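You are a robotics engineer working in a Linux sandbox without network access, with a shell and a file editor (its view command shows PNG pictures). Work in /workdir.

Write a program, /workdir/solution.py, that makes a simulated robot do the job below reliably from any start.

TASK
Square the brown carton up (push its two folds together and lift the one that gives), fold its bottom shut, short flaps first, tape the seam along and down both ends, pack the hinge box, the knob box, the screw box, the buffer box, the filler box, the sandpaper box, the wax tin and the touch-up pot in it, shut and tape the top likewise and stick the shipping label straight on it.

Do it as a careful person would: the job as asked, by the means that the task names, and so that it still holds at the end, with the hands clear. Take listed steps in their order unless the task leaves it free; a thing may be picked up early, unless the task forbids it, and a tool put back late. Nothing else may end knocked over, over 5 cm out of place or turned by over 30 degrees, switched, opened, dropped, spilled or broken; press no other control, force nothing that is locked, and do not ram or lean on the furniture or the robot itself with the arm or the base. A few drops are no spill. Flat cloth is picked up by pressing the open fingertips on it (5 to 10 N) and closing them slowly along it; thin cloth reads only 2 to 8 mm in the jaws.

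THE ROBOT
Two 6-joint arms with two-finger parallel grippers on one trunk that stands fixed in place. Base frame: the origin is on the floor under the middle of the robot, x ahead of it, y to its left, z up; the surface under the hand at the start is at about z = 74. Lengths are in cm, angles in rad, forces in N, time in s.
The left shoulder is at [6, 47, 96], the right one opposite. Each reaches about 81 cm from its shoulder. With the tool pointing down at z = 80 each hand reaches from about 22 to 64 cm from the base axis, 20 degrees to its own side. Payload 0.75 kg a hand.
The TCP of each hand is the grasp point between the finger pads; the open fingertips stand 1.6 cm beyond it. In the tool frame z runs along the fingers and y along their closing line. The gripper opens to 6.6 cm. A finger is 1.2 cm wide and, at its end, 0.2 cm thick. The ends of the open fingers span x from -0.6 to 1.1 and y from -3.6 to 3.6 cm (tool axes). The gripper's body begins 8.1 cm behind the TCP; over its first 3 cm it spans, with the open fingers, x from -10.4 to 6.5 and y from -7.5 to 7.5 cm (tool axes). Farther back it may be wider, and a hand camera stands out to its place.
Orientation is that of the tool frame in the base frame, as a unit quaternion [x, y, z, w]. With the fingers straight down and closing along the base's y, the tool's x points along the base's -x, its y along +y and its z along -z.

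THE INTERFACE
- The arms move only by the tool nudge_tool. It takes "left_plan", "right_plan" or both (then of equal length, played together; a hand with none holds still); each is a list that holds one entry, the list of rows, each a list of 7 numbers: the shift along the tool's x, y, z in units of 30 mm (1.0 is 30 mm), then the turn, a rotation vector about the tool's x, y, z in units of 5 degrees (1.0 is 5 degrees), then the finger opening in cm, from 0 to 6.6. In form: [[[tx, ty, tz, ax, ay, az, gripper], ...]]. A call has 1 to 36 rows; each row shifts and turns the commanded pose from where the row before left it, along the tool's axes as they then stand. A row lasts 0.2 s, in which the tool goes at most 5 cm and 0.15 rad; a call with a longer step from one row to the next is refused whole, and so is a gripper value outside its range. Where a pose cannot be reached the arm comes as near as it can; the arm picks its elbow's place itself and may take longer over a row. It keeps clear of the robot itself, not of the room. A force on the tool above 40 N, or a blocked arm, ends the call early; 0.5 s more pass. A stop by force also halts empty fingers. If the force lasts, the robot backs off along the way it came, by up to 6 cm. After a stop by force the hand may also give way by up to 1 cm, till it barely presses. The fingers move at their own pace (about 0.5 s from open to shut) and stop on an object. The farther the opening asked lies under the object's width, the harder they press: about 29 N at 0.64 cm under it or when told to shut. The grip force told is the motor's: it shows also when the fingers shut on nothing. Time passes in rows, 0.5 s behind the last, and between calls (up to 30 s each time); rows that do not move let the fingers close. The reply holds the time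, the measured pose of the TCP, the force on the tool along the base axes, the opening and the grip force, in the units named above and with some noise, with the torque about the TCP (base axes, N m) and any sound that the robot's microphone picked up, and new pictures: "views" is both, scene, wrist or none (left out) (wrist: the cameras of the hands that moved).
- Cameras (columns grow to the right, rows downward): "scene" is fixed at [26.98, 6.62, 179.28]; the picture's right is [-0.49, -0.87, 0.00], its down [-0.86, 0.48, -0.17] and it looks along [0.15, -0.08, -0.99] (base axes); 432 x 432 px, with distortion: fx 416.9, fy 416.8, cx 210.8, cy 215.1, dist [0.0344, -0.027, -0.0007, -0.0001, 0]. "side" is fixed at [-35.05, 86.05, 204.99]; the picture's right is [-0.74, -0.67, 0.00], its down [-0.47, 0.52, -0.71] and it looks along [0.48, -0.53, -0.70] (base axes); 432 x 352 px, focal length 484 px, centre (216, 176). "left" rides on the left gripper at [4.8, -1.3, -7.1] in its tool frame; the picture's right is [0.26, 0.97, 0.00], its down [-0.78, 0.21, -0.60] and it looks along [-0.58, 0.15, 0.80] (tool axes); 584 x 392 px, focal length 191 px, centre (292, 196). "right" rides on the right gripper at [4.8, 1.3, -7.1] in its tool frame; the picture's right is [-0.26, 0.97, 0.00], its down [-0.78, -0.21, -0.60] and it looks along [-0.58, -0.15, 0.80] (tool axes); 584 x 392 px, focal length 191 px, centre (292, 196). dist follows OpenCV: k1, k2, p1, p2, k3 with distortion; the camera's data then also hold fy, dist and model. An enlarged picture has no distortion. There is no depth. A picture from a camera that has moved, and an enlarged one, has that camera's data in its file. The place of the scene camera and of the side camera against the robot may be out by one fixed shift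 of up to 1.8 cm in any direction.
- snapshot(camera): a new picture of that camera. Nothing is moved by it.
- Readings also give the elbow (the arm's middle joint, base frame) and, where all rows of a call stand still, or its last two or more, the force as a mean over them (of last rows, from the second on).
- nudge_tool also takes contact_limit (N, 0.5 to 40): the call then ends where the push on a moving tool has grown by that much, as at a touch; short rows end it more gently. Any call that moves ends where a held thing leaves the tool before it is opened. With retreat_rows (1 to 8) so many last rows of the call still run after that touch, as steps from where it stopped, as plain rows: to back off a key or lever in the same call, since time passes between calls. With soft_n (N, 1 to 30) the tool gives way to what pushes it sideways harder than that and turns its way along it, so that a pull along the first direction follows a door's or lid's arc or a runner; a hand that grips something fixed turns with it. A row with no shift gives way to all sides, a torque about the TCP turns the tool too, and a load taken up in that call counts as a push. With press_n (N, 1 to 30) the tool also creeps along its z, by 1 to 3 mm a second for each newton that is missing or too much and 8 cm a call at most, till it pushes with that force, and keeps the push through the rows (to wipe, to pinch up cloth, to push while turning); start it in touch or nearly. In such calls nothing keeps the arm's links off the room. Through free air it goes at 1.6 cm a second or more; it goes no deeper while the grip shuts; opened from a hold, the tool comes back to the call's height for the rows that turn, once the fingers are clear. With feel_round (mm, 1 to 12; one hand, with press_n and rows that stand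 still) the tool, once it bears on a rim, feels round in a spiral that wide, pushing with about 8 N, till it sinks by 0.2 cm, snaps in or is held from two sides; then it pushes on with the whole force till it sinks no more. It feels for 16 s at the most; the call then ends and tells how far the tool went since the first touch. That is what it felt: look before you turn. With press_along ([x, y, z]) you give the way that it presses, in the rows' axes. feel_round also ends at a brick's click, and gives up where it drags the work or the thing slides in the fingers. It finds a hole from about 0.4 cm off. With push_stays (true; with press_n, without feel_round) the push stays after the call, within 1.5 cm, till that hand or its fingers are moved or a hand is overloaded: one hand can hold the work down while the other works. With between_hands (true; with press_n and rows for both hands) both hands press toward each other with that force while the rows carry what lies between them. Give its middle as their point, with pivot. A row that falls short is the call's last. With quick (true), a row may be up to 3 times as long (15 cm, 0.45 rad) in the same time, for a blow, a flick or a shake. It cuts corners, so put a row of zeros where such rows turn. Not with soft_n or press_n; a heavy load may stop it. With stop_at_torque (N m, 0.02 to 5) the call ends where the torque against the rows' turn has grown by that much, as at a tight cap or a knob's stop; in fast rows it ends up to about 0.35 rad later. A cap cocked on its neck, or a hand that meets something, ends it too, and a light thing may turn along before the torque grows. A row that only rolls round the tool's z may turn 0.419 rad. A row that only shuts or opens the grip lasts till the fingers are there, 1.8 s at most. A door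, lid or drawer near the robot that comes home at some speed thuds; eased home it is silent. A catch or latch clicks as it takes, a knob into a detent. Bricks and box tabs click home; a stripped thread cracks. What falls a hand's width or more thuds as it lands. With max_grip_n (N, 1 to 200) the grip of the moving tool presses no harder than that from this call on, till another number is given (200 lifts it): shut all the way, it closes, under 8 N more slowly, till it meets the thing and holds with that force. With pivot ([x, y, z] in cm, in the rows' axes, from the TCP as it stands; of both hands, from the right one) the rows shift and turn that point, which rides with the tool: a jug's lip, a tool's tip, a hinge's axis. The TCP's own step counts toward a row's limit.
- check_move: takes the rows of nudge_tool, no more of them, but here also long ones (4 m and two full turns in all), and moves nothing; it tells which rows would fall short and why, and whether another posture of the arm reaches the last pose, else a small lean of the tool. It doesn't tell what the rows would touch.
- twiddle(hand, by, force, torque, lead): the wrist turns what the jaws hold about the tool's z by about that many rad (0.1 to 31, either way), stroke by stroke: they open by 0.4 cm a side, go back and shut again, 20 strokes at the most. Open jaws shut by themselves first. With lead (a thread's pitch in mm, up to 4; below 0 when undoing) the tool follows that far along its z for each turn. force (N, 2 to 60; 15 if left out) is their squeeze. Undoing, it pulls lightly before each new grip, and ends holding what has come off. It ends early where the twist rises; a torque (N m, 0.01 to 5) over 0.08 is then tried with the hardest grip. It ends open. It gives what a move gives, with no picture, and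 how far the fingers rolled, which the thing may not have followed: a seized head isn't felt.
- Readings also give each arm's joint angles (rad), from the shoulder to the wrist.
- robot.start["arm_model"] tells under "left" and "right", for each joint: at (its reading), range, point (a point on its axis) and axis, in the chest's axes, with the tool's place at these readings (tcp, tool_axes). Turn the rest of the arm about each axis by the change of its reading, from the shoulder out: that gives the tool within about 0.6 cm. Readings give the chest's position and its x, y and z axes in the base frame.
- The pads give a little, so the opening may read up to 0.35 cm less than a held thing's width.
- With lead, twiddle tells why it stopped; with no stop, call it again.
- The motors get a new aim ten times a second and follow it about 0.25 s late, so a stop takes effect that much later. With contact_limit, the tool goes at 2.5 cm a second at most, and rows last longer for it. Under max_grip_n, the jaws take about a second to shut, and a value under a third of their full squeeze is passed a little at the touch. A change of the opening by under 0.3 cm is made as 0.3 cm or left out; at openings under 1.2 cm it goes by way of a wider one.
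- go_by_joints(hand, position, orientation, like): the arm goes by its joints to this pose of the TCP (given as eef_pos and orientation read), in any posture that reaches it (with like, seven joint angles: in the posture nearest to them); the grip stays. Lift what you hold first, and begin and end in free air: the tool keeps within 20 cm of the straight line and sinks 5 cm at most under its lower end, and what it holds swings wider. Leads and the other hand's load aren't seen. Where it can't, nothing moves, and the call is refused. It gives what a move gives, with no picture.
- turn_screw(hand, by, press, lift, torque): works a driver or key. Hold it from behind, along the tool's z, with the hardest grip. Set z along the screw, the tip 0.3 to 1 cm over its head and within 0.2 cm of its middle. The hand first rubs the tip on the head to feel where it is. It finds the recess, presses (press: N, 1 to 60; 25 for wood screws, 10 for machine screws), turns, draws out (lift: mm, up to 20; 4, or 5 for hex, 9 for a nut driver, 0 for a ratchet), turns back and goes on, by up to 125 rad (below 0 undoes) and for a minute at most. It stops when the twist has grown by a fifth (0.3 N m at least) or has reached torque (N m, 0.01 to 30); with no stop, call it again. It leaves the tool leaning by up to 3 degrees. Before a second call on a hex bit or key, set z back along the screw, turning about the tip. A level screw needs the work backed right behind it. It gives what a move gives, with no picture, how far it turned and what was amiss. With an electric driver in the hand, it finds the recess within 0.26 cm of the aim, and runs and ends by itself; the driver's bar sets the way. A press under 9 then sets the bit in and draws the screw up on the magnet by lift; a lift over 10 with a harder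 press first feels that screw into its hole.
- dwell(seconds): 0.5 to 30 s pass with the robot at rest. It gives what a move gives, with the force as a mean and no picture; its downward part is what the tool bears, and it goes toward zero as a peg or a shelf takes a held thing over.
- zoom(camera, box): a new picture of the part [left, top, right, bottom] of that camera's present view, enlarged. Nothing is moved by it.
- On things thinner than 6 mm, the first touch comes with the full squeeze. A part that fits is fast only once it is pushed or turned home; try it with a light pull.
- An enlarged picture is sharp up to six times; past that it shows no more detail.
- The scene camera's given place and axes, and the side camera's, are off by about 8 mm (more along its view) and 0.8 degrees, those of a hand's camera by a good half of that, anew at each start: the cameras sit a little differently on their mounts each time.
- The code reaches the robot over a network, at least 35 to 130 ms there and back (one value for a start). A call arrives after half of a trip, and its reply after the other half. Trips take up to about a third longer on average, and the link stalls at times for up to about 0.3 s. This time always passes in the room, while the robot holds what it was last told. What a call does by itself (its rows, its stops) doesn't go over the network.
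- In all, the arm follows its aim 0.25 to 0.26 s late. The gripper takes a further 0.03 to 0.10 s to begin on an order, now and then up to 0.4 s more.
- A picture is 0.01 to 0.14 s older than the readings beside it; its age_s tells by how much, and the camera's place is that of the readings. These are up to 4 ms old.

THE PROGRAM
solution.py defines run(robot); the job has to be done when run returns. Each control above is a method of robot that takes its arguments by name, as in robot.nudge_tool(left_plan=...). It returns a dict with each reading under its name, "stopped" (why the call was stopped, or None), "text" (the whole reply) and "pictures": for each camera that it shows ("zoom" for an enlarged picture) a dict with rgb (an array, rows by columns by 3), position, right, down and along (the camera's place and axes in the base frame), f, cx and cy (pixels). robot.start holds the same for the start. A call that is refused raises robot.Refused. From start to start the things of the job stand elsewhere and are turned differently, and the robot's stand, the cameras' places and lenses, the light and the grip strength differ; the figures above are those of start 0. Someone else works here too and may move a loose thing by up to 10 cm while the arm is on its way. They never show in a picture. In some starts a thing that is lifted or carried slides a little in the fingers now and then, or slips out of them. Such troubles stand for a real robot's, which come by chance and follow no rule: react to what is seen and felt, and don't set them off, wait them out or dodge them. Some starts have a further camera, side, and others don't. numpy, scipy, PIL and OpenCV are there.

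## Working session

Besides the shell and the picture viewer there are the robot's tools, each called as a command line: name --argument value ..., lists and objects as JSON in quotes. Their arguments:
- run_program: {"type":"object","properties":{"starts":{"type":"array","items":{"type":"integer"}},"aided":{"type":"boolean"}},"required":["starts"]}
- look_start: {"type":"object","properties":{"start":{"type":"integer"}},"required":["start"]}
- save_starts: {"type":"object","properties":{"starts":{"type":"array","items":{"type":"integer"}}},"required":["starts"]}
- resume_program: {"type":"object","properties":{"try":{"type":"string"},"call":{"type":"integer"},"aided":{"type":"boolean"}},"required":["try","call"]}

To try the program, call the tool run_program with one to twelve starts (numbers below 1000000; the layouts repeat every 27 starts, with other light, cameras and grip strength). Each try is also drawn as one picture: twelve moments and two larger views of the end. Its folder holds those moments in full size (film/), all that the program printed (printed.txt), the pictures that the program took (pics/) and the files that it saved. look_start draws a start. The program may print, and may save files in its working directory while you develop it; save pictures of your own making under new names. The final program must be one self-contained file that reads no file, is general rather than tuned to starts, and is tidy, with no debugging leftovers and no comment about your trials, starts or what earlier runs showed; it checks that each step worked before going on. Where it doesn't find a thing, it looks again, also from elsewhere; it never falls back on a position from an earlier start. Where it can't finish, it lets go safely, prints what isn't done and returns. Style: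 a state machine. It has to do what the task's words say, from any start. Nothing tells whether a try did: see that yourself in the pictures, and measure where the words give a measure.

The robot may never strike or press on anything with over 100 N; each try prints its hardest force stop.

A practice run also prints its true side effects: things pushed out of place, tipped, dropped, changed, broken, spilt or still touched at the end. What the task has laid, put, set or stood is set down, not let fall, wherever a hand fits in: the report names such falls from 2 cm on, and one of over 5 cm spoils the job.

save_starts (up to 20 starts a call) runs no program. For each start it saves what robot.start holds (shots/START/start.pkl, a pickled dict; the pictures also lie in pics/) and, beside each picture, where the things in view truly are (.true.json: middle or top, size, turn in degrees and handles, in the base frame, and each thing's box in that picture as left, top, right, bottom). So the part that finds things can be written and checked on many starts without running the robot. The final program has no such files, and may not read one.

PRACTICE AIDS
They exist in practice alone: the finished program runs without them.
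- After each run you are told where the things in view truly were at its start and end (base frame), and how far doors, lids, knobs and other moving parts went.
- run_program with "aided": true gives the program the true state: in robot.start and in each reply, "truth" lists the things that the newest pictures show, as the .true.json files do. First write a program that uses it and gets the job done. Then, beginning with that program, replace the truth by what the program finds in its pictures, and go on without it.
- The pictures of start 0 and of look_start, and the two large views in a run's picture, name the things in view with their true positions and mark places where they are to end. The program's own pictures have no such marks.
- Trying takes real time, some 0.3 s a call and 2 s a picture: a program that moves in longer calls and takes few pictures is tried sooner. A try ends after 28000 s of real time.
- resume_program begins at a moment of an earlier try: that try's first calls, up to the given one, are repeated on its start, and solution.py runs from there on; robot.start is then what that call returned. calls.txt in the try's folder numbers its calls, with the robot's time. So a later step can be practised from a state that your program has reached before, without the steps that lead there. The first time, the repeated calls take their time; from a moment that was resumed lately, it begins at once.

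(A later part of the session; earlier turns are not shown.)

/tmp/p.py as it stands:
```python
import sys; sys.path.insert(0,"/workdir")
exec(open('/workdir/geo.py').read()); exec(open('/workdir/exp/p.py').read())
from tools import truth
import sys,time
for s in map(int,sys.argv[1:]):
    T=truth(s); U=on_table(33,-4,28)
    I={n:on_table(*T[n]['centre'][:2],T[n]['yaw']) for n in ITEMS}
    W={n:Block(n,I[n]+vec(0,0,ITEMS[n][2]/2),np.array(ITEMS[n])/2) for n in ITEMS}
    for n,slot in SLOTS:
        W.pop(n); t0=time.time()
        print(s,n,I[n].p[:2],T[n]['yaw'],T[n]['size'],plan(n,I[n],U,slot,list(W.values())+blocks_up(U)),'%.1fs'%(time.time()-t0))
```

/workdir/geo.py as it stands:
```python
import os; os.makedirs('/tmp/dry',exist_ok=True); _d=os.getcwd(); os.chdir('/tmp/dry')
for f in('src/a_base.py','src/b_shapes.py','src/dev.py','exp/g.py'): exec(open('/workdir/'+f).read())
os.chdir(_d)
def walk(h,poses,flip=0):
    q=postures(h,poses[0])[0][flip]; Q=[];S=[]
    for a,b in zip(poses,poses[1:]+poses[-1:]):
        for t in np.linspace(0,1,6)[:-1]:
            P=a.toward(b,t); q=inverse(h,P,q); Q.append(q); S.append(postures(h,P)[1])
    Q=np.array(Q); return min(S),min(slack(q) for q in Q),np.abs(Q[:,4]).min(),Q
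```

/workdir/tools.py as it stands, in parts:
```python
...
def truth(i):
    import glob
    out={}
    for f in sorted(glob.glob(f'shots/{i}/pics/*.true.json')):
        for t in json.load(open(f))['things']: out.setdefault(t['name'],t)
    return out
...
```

```bash
cd /workdir; cat src/c_vision.py
```

```text
# ---------------------------------------------------------------- pictures

UNSEEN, OTHER, BENCH, CARD, GREY, WHITE, BLUE, TEAL, YELLOW, RED, ORANGE, PURPLE, GREEN = range(13)
BENCH_RGB = vec(84, 96, 79)
PALETTE = {GREY: (0, 360, 0, 0.2, 0.3), BENCH: (72, 155, 0.09, 0.4, 0.19), WHITE: (0, 360, 0, 0.2, 0.66),
           CARD: (20, 47, 0.3, 0.68, 0.17), BLUE: (200, 245, 0.4, 1, 0.1), TEAL: (158, 198, 0.36, 1, 0.1),
           YELLOW: (44, 66, 0.55, 1, 0.15), RED: (340, 372, 0.45, 1, 0.12), ORANGE: (12, 38, 0.68, 1, 0.15),
           PURPLE: (252, 300, 0.3, 1, 0.1), GREEN: (92, 145, 0.4, 1, 0.1)}
FINGERTIPS = np.array([(0.55, -3.35, TIP), (0.3, 3.6, TIP)])


def to_hsv(rgb):
    return cv2.split(cv2.cvtColor(np.float32(rgb) / 255, cv2.COLOR_RGB2HSV))


class View:
    """A hand camera's picture and the joint angles it was taken at."""

    def __init__(self, arm, picture):
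        self.arm, self.rgb = arm, picture["rgb"]
        self.f, self.centre = picture["f"], vec(picture["cx"], picture["cy"])
        self.joints, self.way = inverse(arm.hand, arm.reported, arm.joints), arm.way.copy()
        self.seat = arm.reported.inv() @ Pose(picture["position"], axes(picture["along"], picture["right"]))
        self.develop()

    def place(self):
        arm = self.arm
        self.pose = forward(arm.hand, self.joints + arm.offsets + arm.play * self.way) @ self.seat @ arm.mount
        return self.pose

    def develop(self):
        """Sorts the pixels into the colours of PALETTE: hue from, hue to, saturation from, to, least brightness."""
        hue, saturation, value = to_hsv(cv2.GaussianBlur(np.float32(self.rgb * self.arm.gain), (0, 0), 0.5))
        self.colours = np.where(value > 0.27, OTHER, UNSEEN).astype(np.uint8)
        for colour, (h0, h1, s0, s1, v0) in PALETTE.items():
            self.colours[((hue - h0) % 360 <= h1 - h0) & (saturation >= s0) & (saturation <= s1) & (value > v0)] = colour
        self.place()

    def local(self, points):
        return (points - self.pose.p) @ self.pose.R

    def pixels(self, local):
        return self.centre - 0.5 + self.f * local[..., :2] / np.maximum(local[..., 2:], 1e-3)

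    def colour_at(self, points, colours=None):
        colours = self.colours if colours is None else colours
        u, v = np.moveaxis(np.round(self.pixels(self.local(points))).astype(int), -1, 0)
        height, width = colours.shape
        inside = (u >= 0) & (u < width) & (v >= 0) & (v < height)
        return np.where(inside, colours[v * inside, u * inside], UNSEEN)


def balance(arm, views):
    """Sets the camera's colour gains by the green of the bench."""
    rgb = np.vstack([view.rgb for view in views])
    hue, saturation, value = to_hsv(rgb)
    arm.gain = BENCH_RGB / np.median(rgb[(abs(hue - 130) < 60) & (abs(saturation - 0.24) < 0.16) & (value > 0.2)], axis=0)


def find_fingertips(view, mask):
    pixels = np.argwhere(cv2.morphologyEx(mask, cv2.MORPH_OPEN, np.ones((2, 2))))[:, ::-1]
    found = []
    for side in (-1, 1):
        end, root = view.pixels(view.seat.inv() @ np.array([(1, side * 3.4, TIP), (2, side * 4.3, -3)]))
        near = pixels[np.linalg.norm(pixels - end, axis=1) < 35]
        reach = near @ unit(end - root)
        found.append(near[reach > reach.max() - 2].mean(axis=0))
    return np.array(found)


def match_features(views, masks):
    """Pairs of rays to the same spot: the numbers of the two views and the ray in each."""
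    sift = cv2.SIFT_create(contrastThreshold=0.02, enable_precise_upscale=True)
    features, pairs = [], []
    for i, view in enumerate(views):
        free = 1 - cv2.dilate(masks[view.arm.hand], np.ones((13, 13)))
        keys, looks = sift.detectAndCompute(cv2.cvtColor(view.rgb, cv2.COLOR_RGB2GRAY), free)
        if len(keys) < 10:
            continue
        rays = np.array([[*((vec(*key.pt) + 0.5 - view.centre) / view.f), 1] for key in keys])
        looks = np.sqrt(looks / looks.sum(axis=1, keepdims=True))
        for j, other_rays, other_looks in features:
            unlike = np.sqrt(np.maximum(2 - 2 * looks @ other_looks.T, 0))
            best, two = unlike.argmin(axis=1), np.partition(unlike, 1, axis=1)
            sure = (unlike.argmin(axis=0)[best] == np.arange(len(best))) & (two[:, 0] < 0.75 * two[:, 1])
            pairs += [(i, j, *rays[k], *other_rays[best[k]]) for k in np.flatnonzero(sure)]
        features.append((i, rays, looks))
    return np.array(pairs)


def ray_misses(views, pairs):
    """By how many pixels each pair of rays fails to meet."""
    places, turns = map(np.array, zip(*[(pose.p, pose.R) for pose in map(View.place, views)]))
    i, j = pairs[:, :2].astype(int).T
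    a, b = np.einsum("nij,nj->ni", turns[i], pairs[:, 2:5]), np.einsum("nij,nj->ni", turns[j], pairs[:, 5:])
    base = places[j] - places[i]
    slopes = [np.einsum("nij,ni->nj", turns[k], np.cross(base, ray))[:, :2] for k, ray in ((i, b), (j, a))]
    return views[0].f * (a * np.cross(base, b)).sum(axis=1) / np.linalg.norm(np.hstack(slopes), axis=1)


class Calibration:
    """Finds the joint offsets, gear play and camera mounts under which views taken with open fingers agree."""

    SPREAD = np.tile(np.repeat([1, 2.5, 0.12, 0.35, 0.5], [3, 3, 6, 3, 3]), 2)

    def __init__(self, views):
        self.views, self.tips, masks = views, {}, {}
        for hand in SIDE:
            own = [view for view in views if view.arm.hand == hand]
            balance(own[0].arm, own)
            masks[hand] = np.uint8(np.percentile([(view.rgb * view.arm.gain).max(axis=2) for view in own], 85, axis=0) < 78)
            self.tips[hand] = own[0], find_fingertips(own[0], masks[hand])
        self.pairs = match_features(views, masks)
        self.x = np.zeros(len(self.SPREAD))
        self.height = None
        self.solve(20, 12, 8, 5, 3, 2, 1.4, 1, 0.7, 0.7, 0.7)

    def mean_height(self):
        return np.mean([view.pose.p[2] for view in self.views])

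    def misses(self, x):
        others = [x / self.SPREAD]
        for (view, seen), part in zip(self.tips.values(), x.reshape(2, -1)):
            arm, side = view.arm, -SIDE[view.arm.hand]
            arm.offsets, arm.play = part[:6], part[6:12]
            arm.mount = Pose(part[12:15], from_rotvec(np.radians(part[15:])))
            others.append((view.pixels((view.seat @ arm.mount).inv() @ (FINGERTIPS * vec(1, side, 1))[::side]) - seen).ravel())
        rays = ray_misses(self.views, self.pairs)
        return np.concatenate([rays, *others, [(self.mean_height() - self.height) / 0.01] if self.height else []])

    def solve(self, *scales):
        count = len(self.pairs)
        for scale in scales:
            now = self.misses(self.x)
            slopes = np.array([(self.misses(self.x + step * 1e-4) - now) / 1e-4 for step in np.eye(len(self.x))])
            weights = np.r_[0.3 / (1 + (now[:count] / scale) ** 2) / max(1, scale), np.ones(len(now) - count)]
            self.x = self.x - np.linalg.solve(slopes * weights @ slopes.T, slopes @ (weights * now))
        self.agreeing = (abs(self.misses(self.x)[:count]) < 1).sum()
        for view in self.views:
            view.develop()

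    def lower(self, cm):
        """Corrects a calibration under which the bench seems too high by so much."""
        self.height = self.mean_height() - 0.65 * cm
        self.solve(1, 0.7, 0.7)


# ---------------------------------------------------------------- fitting outlines

def look_of(own, partly=(), maybe=(), hiding=range(BLUE, GREEN + 1)):
    """What each colour says for a thing being there: its own, those it partly has, may have, or may hide behind."""
    worth = np.full(GREEN + 1, -1, np.float32)
    for colours, value in ((hiding, -0.4), ((UNSEEN, OTHER, *maybe), 0), (partly, 0.05), (own, 1)):
        worth[list(colours)] = value
    return worth


class Window:
    """The part of a view in which a thing is fitted, with each pixel's worth."""

    def __init__(self, view, look, points, margin):
        self.view = view
        local = view.local(points)
        self.range = np.linalg.norm(local.mean(axis=0))
        pixels = view.pixels(np.c_[local[:, :2], np.maximum(local[:, 2], 1)])
        border = margin * view.f / max(local[:, 2].mean(), 8)
        size = view.colours.shape[::-1]
        self.low = np.clip(pixels.min(axis=0) - border, 0, size).astype(int)
        high = np.clip(pixels.max(axis=0) + border, 0, size).astype(int)
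        self.worth = look[view.colours[self.low[1]:high[1], self.low[0]:high[0]]] * (local[:, 2].max() > 3)
        self.own = (self.worth == 1).sum()
        self.zoom = 1
        if self.own and max(self.worth.shape) < 110:
            self.zoom = 2
            self.worth = cv2.resize(self.worth, None, fx=2, fy=2)
        self.weight = min(1, self.range / 25) / self.zoom ** 2

    def draw(self, shapes):
        """The outline of convex shapes, each given by its corners."""
        mask = np.zeros(self.worth.shape, np.uint8)
        for shape in shapes:
            local = self.view.local(shape)
            front = local[:, 2] > 1
            if not front.all():
                a, b = local[front][:, None], local[~front][None]
                local = np.vstack([local[front], (a + (b - a) * (1 - a[..., 2:]) / (b - a)[..., 2:]).reshape(-1, 3)])
            if len(local):
                pixels = (self.view.pixels(local) - self.low + 0.5) * self.zoom - 0.5
                cv2.fillConvexPoly(mask, cv2.convexHull(np.int32(pixels * 16)), 1, shift=4)
        return mask

    def score(self, shapes):
        mask = self.draw(shapes)
        return self.weight * cv2.mean(self.worth, mask)[0] * cv2.countNonZero(mask)

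    def tally(self, shapes):
        """Inside the outline: own, alien, telling and all pixels; in a ring round it: own and telling pixels."""
        mask = self.draw(shapes)
        reach = int(1.5 * self.zoom * self.view.f / self.range)
        inside, ring = self.worth[mask > 0], self.worth[cv2.dilate(mask, np.ones((2 * reach + 1,) * 2)) > mask]
        return self.weight * vec((inside > 0.5).sum(), (inside < -0.3).sum(), (inside != 0).sum(), len(inside),
                                 (ring > 0.5).sum(), (ring != 0).sum())


def climb(score, x, steps, halvings=4):
    """Pattern search for the highest score."""
    x, best, steps = np.array(x, float), score(x), np.diag(np.array(steps, float))
    for _ in range(halvings + 1):
        for _ in range(12):
            before = x
            for step in steps[steps.any(axis=1)]:
                for trial in (x + step, x - step):
                    value = score(trial)
                    if value > best:
                        x, best = trial, value
                        break
            if x is before:
                break
            value = score(2 * x - before)
            if value > best:
                x, best = 2 * x - before, value
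        steps = steps / 2
    return best, x


def fit(views, look, model, starts, steps, margin=3.0, most=6, prior=lambda x: 0):
    """Fits model(x), a list of convex shapes, to the views; returns x and how well it matches, 1 at best."""
    points = np.vstack([shape for x in starts for shape in model(x)])
    windows = sorted((Window(view, look, points, margin) for view in views), key=lambda w: -w.own * w.weight * w.zoom ** 2)
    windows = [window for window in windows[:most] if window.own > 15]
    if not windows:
        return np.array(starts[0], float), 0

    def score(x):
        shapes = model(x)
        return sum(window.score(shapes) for window in windows) - prior(x)

    rough = max((climb(score, x, steps, 1) for x in starts), key=lambda found: found[0])[1]
    x = climb(score, rough, np.array(steps) / 2, 3)[1]
    own, alien, known, area, spill, ring = sum(window.tally(model(x)) for window in windows)
    known = max(known, area / 3, 1)
    return x, min(1, 2.5 * own / known) - 2 * alien / known - 1.5 * spill / max(ring, 1)


def spots(views, look, z, size, near=None):
    """The likeliest places on the plane z for a thing of about this size, best first."""
    grid = np.stack(np.meshgrid(np.arange(14, 86, 0.5), np.arange(-70, 60, 0.5), [z], indexing="ij"), axis=-1)[:, :, 0]
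    total, seen = 0, 0.5
    for view in views:
        colours = view.colour_at(grid)
        total, seen = total + (look[colours] == 1), seen + (colours != UNSEEN)
    plan = np.float32(total / seen)
    likely = cv2.GaussianBlur(plan, (0, 0), size * 0.6) - cv2.GaussianBlur(plan, (0, 0), size * 1.5)
    if near is not None:
        likely[np.linalg.norm(grid[..., :2] - near[:2], axis=-1) > 16] = 0
    peaks = (likely == cv2.dilate(likely, np.ones((9, 9)))) & (likely > max(0.02, 0.15 * likely.max()))
    return grid[peaks][np.argsort(-likely[peaks])]


def find_thing(views, thing, others=(), near=None):
    """Where the thing stands on the bench, not within other things, and how well it matches there."""
    def model(x):
        pose = on_table(*x)
        return [pose @ shape for shape in thing.shapes]

    places = [spot for spot in spots(views, thing.look, TABLE + thing.mark[2], thing.patch, near)
              if all(block.distance(spot) > 1.2 for other in others for block in other.blocks())]
    found = [fit(views, thing.look, model, [(*(spot - rz(yaw) @ thing.mark)[:2], yaw) for yaw in thing.yaws], thing.steps)
             for spot in places[:3]]
    x, match = max(found, key=lambda one: one[1], default=((0, 0, 0), 0))
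    return on_table(*x), match


def refit(views, thing):
    """The thing's pose near where it was last seen, and how well it matches there."""
    def placed(x):
        return Pose((*x[:2], thing.pose.p[2]), rz(x[2]))

    x, match = fit(views, thing.look, lambda x: [placed(x) @ shape for shape in thing.shapes],
                   [(*thing.pose.p[:2], thing.yaw)], np.array(thing.steps) * 0.7)
    return placed(x), match


def fit_carton(views, guesses, loose=(12, 12, 12, 12)):
    """The carton that fits best, from guesses of one stance; `loose` tells how unsure its flaps' angles are."""
    stance, expected = guesses[0].stance, guesses[0].values
    steps = vec(2, 2, 6, 6 * (stance != UPRIGHT), *loose)
    x, match = fit(views, CARTON_LOOK, lambda x: Carton(stance, *x).shapes(), [guess.values for guess in guesses], steps,
                   margin=9, prior=lambda x: 15 * (((x - expected)[3:] / (steps[3:] + 1)) ** 2).sum())
    return Carton(stance, *x), match


def fit_hanging_gun(views, gun, tool, hanging):
    """The tool's pose in the frame of the gun that it holds, and how well that matches."""
    def changed(x):
        return Pose(hanging.p + vec(x[0], 0, x[1]), rz(x[3]) @ ry(x[2]) @ hanging.R)

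    def model(x):
        pose = tool @ changed(x).inv() @ Pose(-GUN_HIGH * EZ)
        return [pose @ shape for shape in gun.shapes]

    x, match = fit(views, gun.look, model, [(0, 0, pivot, 0) for pivot in (0, 15)], (0.8, 0.4, 5, 2), margin=6,
                   prior=lambda x: 40 * ((x / vec(1.5, 0.5, 10, 2)) ** 2).sum())
    return changed(x), match


def seeming_rise(views, thing):
    """By how much the thing seems to stand above the bench."""
    def model(x):
        return [(on_table(*x[:3]) + EZ * x[3]) @ shape for shape in thing.shapes]

    return fit(views, thing.look, model, [(*thing.pose.p[:2], thing.yaw, 0)], (0.5, 0.5, 0, 0.5), most=10)[0][3]


# ---------------------------------------------------------------- things

class Thing:
    """Something on the bench, made of convex shapes; it is sought by a patch of its own colour at `mark`."""

    def __init__(self, name, look, shapes, mark, patch, yaws, steps=(1, 1, 12)):
        self.name, self.look, self.shapes, self.yaws, self.steps = name, look, shapes, yaws, steps
        self.mark, self.patch = vec(*mark), patch
        self.pose = None

    @property
    def yaw(self):
        return heading(self.pose.R[:, 0])

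    def blocks(self):
        return [Block.around(self.name, self.pose, shape) for shape in self.shapes]


class Item(Thing):
    """One of the goods; its frame lies in the middle of its underside, with x along its length."""

    def __init__(self, name, colour, size, round_=False):
        self.colour, self.round = colour, round_
        look = look_of([GREY, WHITE]) if colour == WHITE else \
            look_of([colour], [GREY, WHITE], [CARD] if colour in (ORANGE, YELLOW) else [])
        super().__init__(name, look, [], (0, 0, 0), 0, (0,) if round_ else (0, 45, 90, 135), (1, 1, 0 if round_ else 12))
        self.resize(size)

    def resize(self, size):
        self.size = self.length, self.width, self.height = size
        self.mark, self.patch = EZ * self.height * 0.8, self.width
        half = vec(self.length, self.width, 0) / 2
        self.shapes = [drum(0, half[0], 0, self.height) if self.round else corners(-half, half + EZ * self.height)]


def make_items():
    return {item.name: item for item in (
        Item("hinge box", BLUE, (7, 4.8, 3.6)), Item("knob box", TEAL, (5, 4.8, 4)),
        Item("screw box", YELLOW, (5.8, 4, 2.8)), Item("buffer box", RED, (5.5, 3.8, 2.2)),
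        Item("filler box", ORANGE, (7, 3.4, 2.2)), Item("sandpaper box", PURPLE, (7, 4.8, 2.5)),
        Item("wax tin", GREEN, (5, 5, 2.6), True), Item("touch-up pot", WHITE, (4.4, 4.4, 4), True))}


class Gun(Thing):
    def __init__(self):
        shapes = [drum(ROLL, ROLL_RADIUS, 0.3, 5.4), corners((-15, -3, 1.2), (-1.9, -0.5, 4.6))]
        super().__init__("tape gun", look_of([RED, ORANGE], maybe=[CARD]), shapes, ROLL + EZ * 5, 10,
                         range(-180, 180, 30), (1.2, 1.2, 10))

    def blocks(self):
        return super().blocks() + [Block.around(self.name, self.pose, corners((7, -6.4, 0), (15.4, -1, 5.8)))]


class Label(Thing):
    """The label on its feeder; x runs from its free end into the feeder."""

    def __init__(self):
        sheet = corners((-LABEL_LONG, -LABEL_WIDE, FEEDER_HIGH), (LABEL_LONG, LABEL_WIDE, FEEDER_HIGH))[::2]
        super().__init__("shipping label", look_of([WHITE], [GREY]), [sheet], EZ * FEEDER_HIGH, 8, range(-60, 90, 30))

    def blocks(self):
        return [Block.around("label feeder", self.pose, corners((-3.3, -6, 0), (8.5, 6, FEEDER_HIGH))), *super().blocks()]


CARTON_LOOK = look_of([CARD], maybe=[ORANGE, YELLOW])
FOLD_A, HINGE_B, FOLD_C, BLANK = 12.0, -12.0, -29.1, HIGH + FLAP


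class Blank(Thing):
    """The flat carton; its frame lies under the middle of the lower long wall, with y toward that wall's fold."""

    def __init__(self):
        sheet = np.array([(x, y, z) for x in (-BLANK, BLANK) for y, z in ((FOLD_A, 0.1), (FOLD_A, 0.7), (HINGE_B, 0.1), (FOLD_C, 1.1))])
        super().__init__("flat carton", CARTON_LOOK, [sheet], (0, (FOLD_A + FOLD_C) / 2, 0.8), 24, range(-60, 61, 30), (2, 2, 5))


class Clutter:
    """The rest of what stands on the bench: all room through which no view has shown the bare bench."""

    CELLS = (80, 140, 32)
    name, low, high = "clutter", vec(10, -75, TABLE + 0.5), vec(90, 65, TABLE + 32)

    def __init__(self, views, things):
        cells = np.moveaxis(np.indices(self.CELLS), 0, -1) + self.low
        bare = np.zeros(self.CELLS, int)
        for view in views:
            bare += view.colour_at(cells, cv2.morphologyEx(np.uint8(view.colours == BENCH), cv2.MORPH_OPEN, np.ones((3, 3))))
        bench = np.zeros(self.CELLS[:2], np.uint8)
        seen = cv2.morphologyEx(np.uint8(bare[:, :, 0] > 1), cv2.MORPH_OPEN, np.ones((3, 3)))
        cv2.fillConvexPoly(bench, cv2.convexHull(cv2.findNonZero(seen)), 1)
        self.inland = ndimage.distance_transform_edt(bench)
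        taken = (bare[:, :, 0] == 0) & (self.inland > 2)
        for block in (block for thing in things for block in thing.blocks()):
            taken &= block.distance(cells[:, :, 0] * vec(1, 1, 0) + EZ * block.pose.p[2]) > 1.6
        taken = ndimage.binary_opening(taken, np.ones((2, 2)))
        self.solid = np.logical_and.accumulate((bare == 0) & taken[..., None], axis=2)
        self.field = np.float32(ndimage.distance_transform_edt(~self.solid) - ndimage.distance_transform_edt(self.solid)) - 0.5

    def distance(self, points):
        cells = points - self.low
        beyond = np.linalg.norm(cells - np.clip(cells, 0, np.array(self.CELLS) - 1), axis=-1)
        return ndimage.map_coordinates(self.field, np.moveaxis(cells, -1, 0), order=1, mode="nearest") + beyond

    def margin(self, points):
        """How far inside the bench's edge the points lie."""
        return ndimage.map_coordinates(self.inland, (points - self.low)[:, :2].T, order=1, mode="nearest")
```

```bash
cd /workdir; cat src/dev.py; cat tools.py; cat res.py
```

```text
# ---- development helpers
import pickle, time, os, sys, types, traceback, copy
_mod=types.ModuleType('devmod'); sys.modules['devmod']=_mod
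for _k,_v in list(globals().items()):
    if isinstance(_v,type) and _v.__module__==__name__: _v.__module__='devmod'; setattr(_mod,_k,_v)
np.set_printoptions(precision=2,suppress=True,linewidth=250)
DRY=os.environ.get('DRY')
LOG=open('log.txt','w',buffering=1)
def say(*a): print(re.sub(r'\[ +','[',re.sub(r'(?<=\S) +',' ',' '.join(map(str,a)))),file=LOG)
NAMES={'flat carton':'brown carton','tape gun':'red tape gun'}
class Rec:
    def __init__(s,robot):
        s.r=robot; s.start=robot.start; s.Refused=robot.Refused; s.n=0; s.truth={}; s.see(robot.start); s.clock=0
    def see(s,r):
        s.clock=r.get('clock',getattr(s,'clock',0))
        for t in r.get('truth') or []: s.truth[t['name']]=dict(t,n=s.n)
    def __getattr__(s,name):
        if name.startswith('__'): raise AttributeError
        f=getattr(s.r,name)
        def g(**k):
            r=f(**k); s.n+=1; s.see(r); return r
        return g
def logged(name,show):
    f=globals()[name]
    def g(*a,**k):
        t=time.time(); r=f(*a,**k); say('  PLAN',name,show(r,*a),'%.1fs'%(time.time()-t)); return r
    globals()[name]=g
logged('plan_squaring',lambda r,*a:'%.2f pull %s shift %s x %s stop %s fork %s'%(r[0],r[1].pull,r[1].shift,r[1].x,r[1].stop_style,r[1].fork_style))
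logged('plan_standing',lambda r,*a:'%.2f lift %s early %s yaw %s swing %.0f'%(r[0],r[1].lift,r[1].early,r[1].goal.values[2],np.degrees(np.arcsin(-r[1].pinch.R[1,2]))))
logged('plan_gun_grip',lambda r,*a:'%.2f off %.0f'%(r[0],r[1].gap(GUN_GRIP)[1]))
logged('plan_tape_start',lambda r,*a:r)
logged('plan_label',lambda r,*a:'%.2f %s'%r)
logged('plan_packing',lambda r,i,*a:'%s %.2f %s %s'%(i.name,*r))
logged('plan_setting_aside',lambda r,i,*a:'%s %.2f %s %s -> %s'%(i.name,r[0],r[1],i.pose.p[:2].round(),r[2] and r[2].p[:2]))
_route=route
def route(arm,goal,obstacles):
    t=time.time(); p=_route(arm,goal,obstacles)
    c=[clearance(arm_points(arm.hand,q,arm.grip,arm.load),obstacles) for q in p]; k=int(np.argmin(c))
    if c[k]<.7 or time.time()-t>2:
        P=arm_points(arm.hand,p[k],arm.grip,arm.load); say('  ROUTE',arm.hand,'room %.1f at %d/%d'%(c[k],k,len(p)),min(obstacles,key=lambda o:o.distance(P).min()).name,'%.1fs'%(time.time()-t))
    return p
class DevMotion(Motion):
    job=None
    def trace(s,paths,**o):
        w=[]
        for h,p in paths.items():
            p=np.array(p); sl=[slack(q) for q in p]; k=int(np.argmin(sl))
            if sl[k]<2 or p[:,2].max()>164: w.append('%s slack %.0f at %d/%d q=%s'%(h,sl[k],k,len(p),np.round(p[k])))
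            if np.abs(p[:,4]).min()<8 and sys._getframe(1).f_code.co_name=='move': w.append('%s singular %.0f'%(h,np.abs(p[:,4]).min()))
        if DRY and sys._getframe(1).f_code.co_name=='move':
            n=len(p); low={}; j=s.job; W=j.obstacles(j.carton,j.blank)+[BENCH_TOP] if j.state not in('pack','take_label') else j.obstacles()
            for k in range(0,n):
                pts={h:arm_points(h,paths[h][k] if h in paths else a.q,a.grip,a.load if j.state=='tape' else None) for h,a in s.arms.items()}
                for h in paths:
                    for B in W:
                        d=clearance(pts[h],[B])
                        if d<low.get((h,B.name),(-.5 if B.name=='bench' else .3,))[0]: low[h,B.name]=(d,k)
                if np.linalg.norm(pts[LEFT].mean(0)-pts[RIGHT].mean(0))<35:
                    d=cKDTree(pts[LEFT]).query(pts[RIGHT],distance_upper_bound=3)[0].min()
                    if d<low.get(('hands',''),(1.2,))[0]: low['hands','']=(d,k)
            w+=['%s/%s %.1f at %d/%d'%(*key,*v,n) for key,v in low.items()]
        if w: say('  WARN',where(),'; '.join(w))
        return super().trace(paths,**o)
    def play(s,commands,**o):
        if DRY:
            for h in commands:
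                a=s.arms[h]; a.joints=a.aim.copy(); a.command=commands[h][-1]; a.reported=forward(h,a.joints); a.opening=a.grip
            s.robot.n+=1; s.robot.clock+=.2*len(commands[h])+.6; s.heard.update(['rip','snap']); return
        r=super().play(commands,**o); t=''
        for h in commands:
            a=s.arms[h]; t+=' %s %s e%s F%s g%.1f'%(h[0],np.round(a.tip,1),np.round(a.pose.p-a.goal.p,1),np.round(a.force).astype(int),a.opening)
        extra=[l for l in s.reply['text'].split('\n') if not re.match(r'(left|right)_(eef_pos|orientation|force|wrist_torque|opening|gripper_force|joint angles|elbow|mean force):|chest|clock|stops so|(left|right) joints allow',l)]
        say(s.robot.n,'%.0f'%s.reply['clock'],where(),t,*extra)
        if any('heard' in l and not re.fullmatch(r'heard: (rip|snap)',l) for l in extra) or r: say('  NOTE',s.robot.n,where(),*extra)
        return r
def where():
    f=sys._getframe(1); skip=('play','trace','move','go','push','travel','where','swing','jaws','roll','carry','look_at','view_carton')
    while f.f_code.co_name in skip: f=f.f_back
    return '%s:%d'%(f.f_code.co_name,f.f_lineno)
class DevJob(Job):
    state=''
    def __init__(s,robot):
        super().__init__(Rec(robot)); s.motion=DevMotion(s.robot); s.arms=s.motion.arms; s.motion.job=s
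    def true(s,name,fresh=12):
        t=s.robot.truth.get(NAMES.get(name,name)); return t if t and t['n']>=s.robot.n-fresh else None
    def err(s,thing):
        t=s.true(thing.name,30)
        if not t or thing.pose is None: return '?'
        yaw=t['yaw']+90*(thing.name in('flat carton','shipping label'))
        return '%s %.0f'%(np.round(thing.pose.p[:2]-t['centre'][:2],1),wrap(thing.yaw-yaw,90 if 'knob' in thing.name else 180)*(not getattr(thing,'round',0)))
    def carton_truth(s,c):
        t=s.true('brown carton')
        if not t: return '?'
        T={k[13:]:v['now'] for k,v in s.robot.truth.items() if 'now' in v and v['n']>=s.robot.n-12}
        w=[f(T[k]) for k,f in(('right wall',float),('left wall',float),('back wall',lambda v:180-v)) if k in T]
        front=c.panels()[2]; mid=(front[0]+front[1])/2; mid=mid-c.top.R[:,2]*HIGH
        if c.stance==UPRIGHT: mid=c.top@vec(WIDE,0,-HIGH)
        m='top' if c.stance==UPRIGHT else 'bottom'; order=('back','front') if c.stance==UPRIGHT else ('front','back')
        return 'err %s yaw %.0f tilt %s wall %s/%.0f flaps %s / %s'%(np.round(mid-t['centre'],1),wrap(c.values[2]-t['yaw']-90,180),t['tilt'],w[:1],90-c.shear,[T.get('%s %s flap'%(k,m)) for k in('right','left',*order)],np.round(c.flaps))
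    def keep(s,tag,views,*more):
        with open('views.pkl','ab') as f:
            out=[]
            for v in views:
                u=copy.copy(v); u.colours=None; u.arm=copy.copy(v.arm); u.rgb=cv2.imencode('.png',v.rgb)[1]; out.append(u)
            pickle.dump((tag,s.robot.n,out,more,s.robot.truth),f)
    def save(s):
        d={k:v for k,v in vars(s).items() if k not in('robot','motion')}
        if s.clutter is not None:
            if not os.path.exists('clutter.pkl'): pickle.dump(s.clutter,open('clutter.pkl','wb'))
            d.pop('clutter')
        with open('state.pkl','ab') as f: pickle.dump((s.robot.n,d),f)
    def restore(s,run,n):
        f=open('/workdir/runs/%s/state.pkl'%run,'rb')
        while 1:
            k,d=pickle.load(f)
            if k==n: break
        vars(s).update(d); s.motion.arms=s.arms; s.robot.n=n; s.clutter=pickle.load(open('/workdir/runs/%s/clutter.pkl'%run,'rb'))
        if 'clock' in s.robot.start: s.motion.take(s.robot.start)
    def search(s,thing,views,near=None):
        before=thing.pose; r=super().search(thing,views,near)
        if before is not None: say('  SEARCH',thing.name,r,before.p[:2],'->',thing.pose.p[:2],s.err(thing))
        return r
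    def follow(s,thing,views):
        before=thing.pose; m=refit(views,thing)[1]; r=super().follow(thing,views)
        say('  SEE',thing.name,r,'m%.2f'%m,'moved %.1f'%thing.pose.gap(before)[0],'err',s.err(thing))
        if len(views)<9: s.keep('follow',views,thing)
        return r
    def check_stowed(s,item,hand):
        super().check_stowed(item,hand); t=s.true(item.name)
        say('  STOWED',item.name,s.packed[item.name].p,'true',t and (np.round(s.carton.foot.inv()@t['centre'],1),wrap(t['yaw']-s.carton.values[2]-90,180).round(),t['tilt']))
    def squeeze(s):
        F=super().squeeze(); L,R=s.arms.values(); say('  SQUEEZE %.0f %.2f'%(F,np.linalg.norm(L.tip-R.tip)-np.linalg.norm(L.goal.ahead(TIP).p-R.goal.ahead(TIP).p))); return F
JOB=[None]
_fit_carton=fit_carton
def fit_carton(views,guesses,loose=(12,12,12,12)):
    j=JOB[0]; t=time.time(); c,m=_fit_carton(views,guesses,loose); say('  CARTON',j.state,c.stance,len(views),'m%.2f'%m,np.round(c.values[:3],1),j.carton_truth(c),'%.1fs'%(time.time()-t))
    j.keep('carton',views,guesses,loose,c); return c,m
_fit_hanging_gun=fit_hanging_gun
def fit_hanging_gun(views,gun,tool,hanging):
    j=JOB[0]; h,m=_fit_hanging_gun(views,gun,tool,hanging); t=j.true('tape gun'); G=tool@h.inv(); N=tool@hanging.inv(); e=''
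    if t:
        d=unit(np.array(t['centre'])-t['handles'][0]); z=unit(G.R[:,2]-d*(d@G.R[:,2])); T=Pose(t['centre'],axes(z,turn(z,-10.36)@d)); C=j.carton.top.R
        e='roller err %s nominal err %s'%((G@ROLLER-T@ROLLER)@C,(N@ROLLER-T@ROLLER)@C)
    say('  GUN m%.2f'%m,len(views),h.p-hanging.p,'%.1f'%h.gap(hanging)[1],e); j.keep('gun',views,gun,tool,h); return h,m
class DryJob(DevJob):
    def survey(s):
        import json,glob
        T={t['name']:t for f in glob.glob('/workdir/shots/%s/pics/*.true.json'%DRY) for t in json.load(open(f))['things']}
        T.update(pickle.load(open('/workdir/extra.pkl','rb')).get(int(DRY),{}))
        c=T['brown carton']; s.blank.pose=K=on_table(*c['centre'][:2],wrap(c['yaw']+90,180))
        g=T.get('red tape gun'); s.gun.pose=on_table(*g['centre'][:2],g['yaw']) if g else on_table(max(K.p[0],40)+5,K.p[1]-41+min(0,5-heading(K.R[:,0]))*.2,10)
        l=T['shipping label']; s.label.pose=on_table(*l['centre'][:2],l['yaw']+90)
        for n,i in s.items.items(): i.pose=on_table(*T[n]['centre'][:2],T[n]['yaw'])
        r=[t for n,t in T.items() if n=='end rail'][0]['centre']; dx=5*(int(DRY) in(6,15)); y=r[1]
        C=s.clutter=Clutter.__new__(Clutter); cells=np.moveaxis(np.indices(C.CELLS),0,-1)+C.low
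        front=max(69+dx,max(i.pose.p[0] for i in s.items.values() if abs(i.pose.p[1]-y+35)<24)+3.3)
        B=[Block('',Pose((45.5+dx,y,74)),(10,4.5,4)),Block('',Pose((30.5+dx,y+4,74)),(2.2,7.5,3)),Block('',Pose((front+15,y-38,74)),(15,20,40)),Block('',Pose((45+dx,y+25,74)),(9,14,4))]+[Block('',Pose((x+dx,y,74)),(1.5,2.8,21)) for x in(39,45.5,52)]
        solid=np.min([b.distance(cells) for b in B],axis=0)<0
        C.field=np.float32(ndimage.distance_transform_edt(~solid)-ndimage.distance_transform_edt(solid))-.5
        C.inland=ndimage.distance_transform_edt((cells[:,:,0,0]>22+dx)&(cells[:,:,0,1]>y-97))
        s.choose_workplace()
        for h,a in s.arms.items(): a.joints=postures(h,SURVEY[-1][h==RIGHT])[0][0]; a.aim=a.joints.copy()
        return 'clear'
    def see(s,*hands): return [None]
    def locate(s,thing,views=()): pass
    def holds(s,*a): return True
    def squeeze(s): return 22
    def check_stowed(s,*a): pass
    def save(s): pass
if DRY:
    def fit_carton(views,guesses,loose=None):
        if len(views)<2: say('  WARN',JOB[0].state,'views',len(views))
        return guesses[0],1
    def fit_hanging_gun(views,gun,tool,hanging):
        if len(views)<2: say('  WARN gun views',len(views))
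        return hanging,1
    def refit(views,thing): return thing.pose,1
RESUME={}
STOP_AT=None
def run(robot):
    job=JOB[0]=(DryJob if DRY else DevJob)(robot); job.state='survey'
    k=int(re.search(r'start(\d+)',os.getcwd()).group(1)) if not DRY else 0
    if k in RESUME and not DRY: job.restore(*RESUME[k])
    try:
        for _ in range(60):
            if job.state in('done',STOP_AT): break
            job.save(); say('STATE',job.state,job.robot.n,'t %.0f'%job.robot.clock); job.state=getattr(job,job.state)()
    except Exception as e:
        say('FAIL',job.state,job.robot.n,repr(e),'' if isinstance(e,Trouble) else traceback.format_exc(),traceback.extract_tb(e.__traceback__)[1:3][-1].lineno)
        if not DRY: job.robot.snapshot(camera='scene'); job.robot.snapshot(camera=LEFT); job.robot.snapshot(camera=RIGHT)
    say('END',job.state,job.robot.n,'t %.0f'%job.robot.clock,job.undone)
import pickle, json, numpy as np, cv2
from PIL import Image
def st(i): return pickle.load(open(f'shots/{i}/start.pkl','rb'))
def truth(i):
    import glob
    out={}
    for f in sorted(glob.glob(f'shots/{i}/pics/*.true.json')):
        for t in json.load(open(f))['things']: out.setdefault(t['name'],t)
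    return out
def save(name,img,s=1):
    if s!=1: img=cv2.resize(img,None,fx=s,fy=s,interpolation=cv2.INTER_CUBIC)
    Image.fromarray(img).save('v/'+name+'.png')
def mont(ims,cols):
    h=max(i.shape[0] for i in ims); w=max(i.shape[1] for i in ims)
    rows=(len(ims)+cols-1)//cols
    M=np.zeros((h*rows,w*cols,3),np.uint8)
    for k,i in enumerate(ims): M[k//cols*h:k//cols*h+i.shape[0],k%cols*w:k%cols*w+i.shape[1]]=i
    return M
import glob, sys, os
def lastrun():
    return sorted(glob.glob('runs/*'))[-1]
def pic(path):
    d=json.load(open(path[:-4]+'.json')); d={k:(np.array(v) if isinstance(v,list) else v) for k,v in d.items()}
    d['rgb']=np.array(Image.open(path).convert('RGB')); return d
def pics(run,pat='*'): return sorted(glob.glob(f'{run}/pics/{pat}.png'))
def show(paths,cols=3,s=1,name='a'):
    ims=[]
    for p in paths:
        im=np.array(Image.open(p).convert('RGB'))
        if s!=1: im=cv2.resize(im,None,fx=s,fy=s,interpolation=cv2.INTER_AREA if s<1 else cv2.INTER_CUBIC)
        cv2.putText(im,os.path.basename(p)[:-4],(3,14),0,0.5,(255,255,0),1); ims.append(im)
    save(name,mont(ims,cols))
from tools import *
r=max(glob.glob('runs/*'),key=os.path.getmtime) if len(sys.argv)<5 else 'runs/'+sys.argv[4]
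os.path.exists('v/a.png') and os.remove('v/a.png'); print(r); print(open(r+'/log.txt').read().replace(' bottom flap',' b').replace(' top flap',' t').replace('brown carton','C').replace('red tape ',''))
ps=[p for p in pics(r,sys.argv[3] if len(sys.argv)>3 else '*') if '/000_' not in p]
if ps: show(ps,int(sys.argv[1]) if len(sys.argv)>1 else 4,float(sys.argv[2]) if len(sys.argv)>2 else 1)
```

```bash
cd /workdir; cat lay.py | head -50; ls exp; ls v | head -30; ls runs | tail -12; cat exp/p.py
```

```text
from tools import *
ims=[];S=3.2
col={'hinge':(40,90,255),'knob':(0,200,200),'screw':(255,230,0),'buffer':(255,40,40),'filler':(255,140,0),'sandpaper':(180,60,220),'wax':(0,200,0),'touch':(255,255,255),'red tape':(255,100,150),'shipping':(200,200,200),'end rail':(150,120,60)}
def px(p): return (int((55-p[1])*S*.62),int((80-p[0])*S*.62))
for i in range(27):
    im=np.full((int(64*S*.62),int(122*S*.62),3),40,np.uint8); T=truth(i)
    def rect(c,yaw,x0,x1,y0,y1,k,t=-1):
        a=np.radians(yaw);R=np.array([[np.cos(a),-np.sin(a)],[np.sin(a),np.cos(a)]])
        P=np.array([px(np.array(c[:2])+R@np.array(q)) for q in((x0,y0),(x1,y0),(x1,y1),(x0,y1))])
        cv2.fillPoly(im,[P],k) if t<0 else cv2.polylines(im,[P],True,k)
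    t=T['brown carton']; rect(t['centre'],t['yaw']+90,-13.55,13.55,-29,12,(130,90,50))
    for n,t in T.items():
        for k,c in col.items():
            if n.startswith(k): s=t['size']; rect(t['centre'],t['yaw'],-s[0]/2,s[0]/2,-s[1]/2,s[1]/2,c)
    cv2.circle(im,px((37,-8)),int(15*S*.62),(0,255,0),1); cv2.line(im,px((22,55)),px((22,-67)),(99,99,99))
    cv2.putText(im,str(i),(2,12),0,.45,(255,255,255)); im[0]=0; im[:,0]=0; ims.append(im)
save('a',mont(ims,5))
e1.py
e10.py
e11.py
e12.py
e13.py
e14.py
e15.py
e16.py
e17.py
e18.py
e19.py
e2.py
e20.py
e21.py
e22.py
e23.py
e24.py
e25.py
e26.py
e27.py
e28.py
e29.py
e3.py
e30.py
e31.py
e32.py
e33.py
e4.py
e4b.py
e5.py
e6.py
e7.py
e7b.py
e8.py
e9.py
g.py
p.py
a.png
b.png
066_start2
067_start2
068_start2
069_start2
070_start2
071_start2
072_start12
072_start17
072_start2
072_start20
072_start25
072_start8
ITEMS={'hinge box':(7,4.8,3.6),'knob box':(5,4.8,4),'screw box':(5.8,4,2.8),'buffer box':(5.5,3.8,2.2),'filler box':(7,3.4,2.2),'sandpaper box':(7,4.8,2.5),'wax tin':(5,5,2.6),'touch-up pot':(4.4,4.4,4)}
def hull(opening): return np.vstack([fingers(opening),*BODY.values()])
def clearance(P,opening,blocks,pts=None):
    pts=P@(hull(opening) if pts is None else pts)
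    return min([B.distance(pts).min() for B in blocks])
def ease(h,P):
    (q,_),spare=postures(h,P)
    return min(slack(q),q[4]-12,165-q[2],q[2]-36 if spare>0 else spare*10-36)
def grip_of(name,turn_,pitch):
    """tool in the item's frame (origin: middle of its underside); pitch>0 leans the body to the camera side"""
    H=ITEMS[name][2]; z=max(.6,H-2.3)
    R=rz(turn_)@ry(-pitch)@DOWN
    return Pose((0,0,z+TIP*cosd(pitch)+.3*abs(sind(pitch))),R)+R[:,0]*-.25
def slot_pose(U,slot,pitch,facing,lean,name,miss=0):
    """item frame with x along the camera-away direction"""
    X,Y,Z=slot; L,W,H=ITEMS[name]
    R=ry(-np.sign(X)*lean)@rz(-90*facing)@ry(-miss)
    return U@Pose((X,Y,Z+W/2*sind(lean)+L/2*abs(sind(miss))),R)
def plan(name,I,U,slot,world,hands=SIDE,verbose=False):
    best=None; walls=blocks_up(U); W=ITEMS[name][1]; pts=hull(min(OPEN,W+1.2))
    turns=range(0,360,15) if 'box' not in name else [a+b for a in range(0,360,90 if 'knob' in name else 180) for b in(0,-12,12,-24,24)]
    for h in hands:
        for pitch in range(-40,46,5):
            picks=[]
            for t in turns:
                P=I@grip_of(name,t,pitch); e=min(ease(h,P),ease(h,P+vec(0,0,6))+3)
                c=e>0 and min(clearance(P+vec(0,0,z),min(OPEN,W+2),world) for z in(0,6))
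                if c>.4: picks.append((min(e/8,1)-('box' in name)*abs(wrap(t,90))/20+min(c,1.5),t))
            if not picks: continue
            ps,t=max(picks)
            for facing in(1,-1):
                for miss in(0,-8,8,-14,14):
                    for lean in(15,19,23):
                        P=slot_pose(U,slot,pitch,facing,lean,name,miss)@grip_of(name,0,pitch)
                        e=min(ease(h,P),ease(h,P+vec(0,0,10))+3)
                        if e<=0: continue
                        c=clearance(P,0,walls,pts)
                        s=ps+min(e/8,1)+2*min(c,.8)-abs(miss)/25-abs(pitch)/80-lean/100
                        if not best or s>best[0]: best=(s,h,t,pitch,facing,lean,miss,round(c,1),round(ps,1),round(e))
    return best
SLOTS=[('filler box',(3.5,-7.6,.6)),('buffer box',(-3.5,-8,.6)),('sandpaper box',(3.5,7.6,.6)),('wax tin',(-3.5,8.3,.6)),
       ('hinge box',(3.5,0,.6)),('knob box',(-3.5,-2.6,.6)),('touch-up pot',(-3.5,2.6,.6)),('screw box',(3,0,4.2))]

def raised(h,q,H):
    _,w,P=chain(h,q); d=w-shoulder(h); z=max(d[2],H-96); r=np.hypot(*d[:2])
    return np.clip(inverse(h,P+(np.r_[d[:2]*min(1,np.sqrt(56**2-z*z)/r),z]-d),q),JOINT_LOW+5,JOINT_HIGH-5)
def travel(m,h,P,H=120,free=True):
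    a=m.arms[h]; q0=a.aim+a.offsets; q1=postures(h,P)[0][0]; way=[q0,raised(h,q0,H),raised(h,q1,H),q1]; path=[]
    for u,v in zip(way,way[1:]):
        n=int(np.max(np.abs(u-v)/vec(4,4,5,7,7,8)))+1; path+=list(np.linspace(u,v,n+1)[1:])
    m.trace({h:path},free=free)
PARK={h:Pose((30,-36*SIDE[h],108),rz(50*SIDE[h])@DOWN) for h in SIDE}
def upright(m,guess):
    if DRY: return guess
    t=m.robot.truth['brown carton']; R=rz(t['yaw']+90); R=R if R[:,0]@guess.R[:,0]>0 else R@rz(180)
    U=Pose(np.r_[(t['centre']-R[:,0]*8.6)[:2],74],R); say('   U',U.p,heading(R[:,0])); return U
def pack(m,U,T,slots=SLOTS):
    I={n:on_table(*T[n]['centre'][:2],T[n]['yaw']) for n,_ in slots}
    W={n:Block(n,I[n]+vec(0,0,ITEMS[n][2]/2),np.array(ITEMS[n])/2) for n in I}
    for n,slot in slots:
        W.pop(n); m.world=list(W.values())+blocks_up(U); w=ITEMS[n][1]
        pl=plan(n,I[n],U,slot,m.world); say(n,pl); _,h,t,pitch,facing,lean,miss=pl[:7]; a=m.arms[h]
        o=RIGHT if h==LEFT else LEFT
        if m.arms[o].goal.gap(PARK[o])[0]>3: travel(m,o,PARK[o])
        P=I[n]@grip_of(n,t,pitch); a.grip=min(OPEN,w+2.2)
        travel(m,h,P+vec(0,0,6)); m.settle(h)
        if not DRY: m.robot.snapshot(camera=h)
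        m.move(**{h:P},speed=1.5); m.settle(h,tries=1); m.jaws(**{h:0},rows=4)
        m.move(**{h:P+vec(0,0,6)},speed=1.5,free=False)
        S=slot_pose(U,slot,pitch,facing,lean,n,miss)@grip_of(n,0,pitch)
        top=Pose(U@vec(0,slot[1]*.3,23),S.R); axis=np.cross(EZ,shoulder(h)-top.p)
        while ease(h,top)<4: top=Pose(top.p,turn(axis,4)@top.R)
        travel(m,h,top,free=False)
        m.move(**{h:S+vec(0,0,9-slot[2])},speed=2,free=False); m.settle(h)
        m.move(**{h:S+vec(0,0,.3)},speed=1.2,free=False)
        m.jaws(**{h:min(OPEN,w+1.2)})
        m.move(**{h:[S+vec(0,0,9-slot[2]),top]},speed=2,free=False)
        if not DRY:
            m.robot.snapshot(camera=h); U=upright(m,U)
            t=m.robot.truth[n]; say('   placed',n,U.inv()@t['centre'],wrap(t['yaw']-heading(U.R[:,0])-90,180),t['tilt'])
    return U
```

View /workdir/start0/pics/000_side.png

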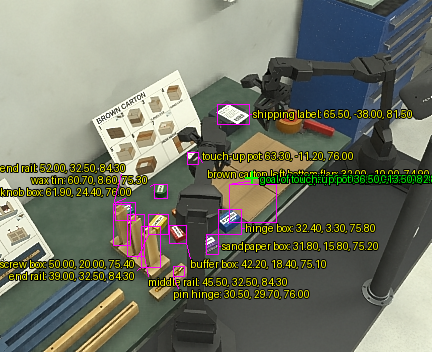

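```bash
cd /workdir; python3 lay.py; python3 -c "
from tools import *
for i in range(27):
    T=truth(i)
    far=[(n.split()[0],np.round(t['centre'][:2]).astype(int).tolist(),round(t['yaw'])) for n,t in T.items() if n.split()[0] in('hinge','knob','screw','buffer','filler','sandpaper','wax','touch-up') and t['centre'][0]>58]
    print(i,'rail',np.round(T['end rail']['centre'][:2]).tolist(),far)
"
```

```text
0 rail [39.0, 32.0] [('knob', [62, 24], -104), ('wax', [61, 9], -54), ('touch-up', [63, -11], 9)]
1 rail [39.0, 42.0] [('sandpaper', [66, 32], 60), ('wax', [65, 9], -169)]
2 rail [39.0, 42.0] [('screw', [65, 21], -83), ('wax', [62, -6], -15)]
3 rail [39.0, 42.0] [('filler', [62, 7], -67), ('wax', [62, -7], 124), ('touch-up', [60, 36], -13)]
4 rail [39.0, 32.0] []
5 rail [39.0, 32.0] [('wax', [64, -25], 6), ('touch-up', [65, 27], -12)]
6 rail [44.0, 48.0] [('filler', [64, 12], -111), ('touch-up', [68, 30], 52)]Traceback (most recent call last):
  File "<string>", line 6, in <module>
    print(i,'rail',np.round(T['end rail']['centre'][:2]).tolist(),far)
                            ~^^^^^^^^^^^^
KeyError: 'end rail'
```

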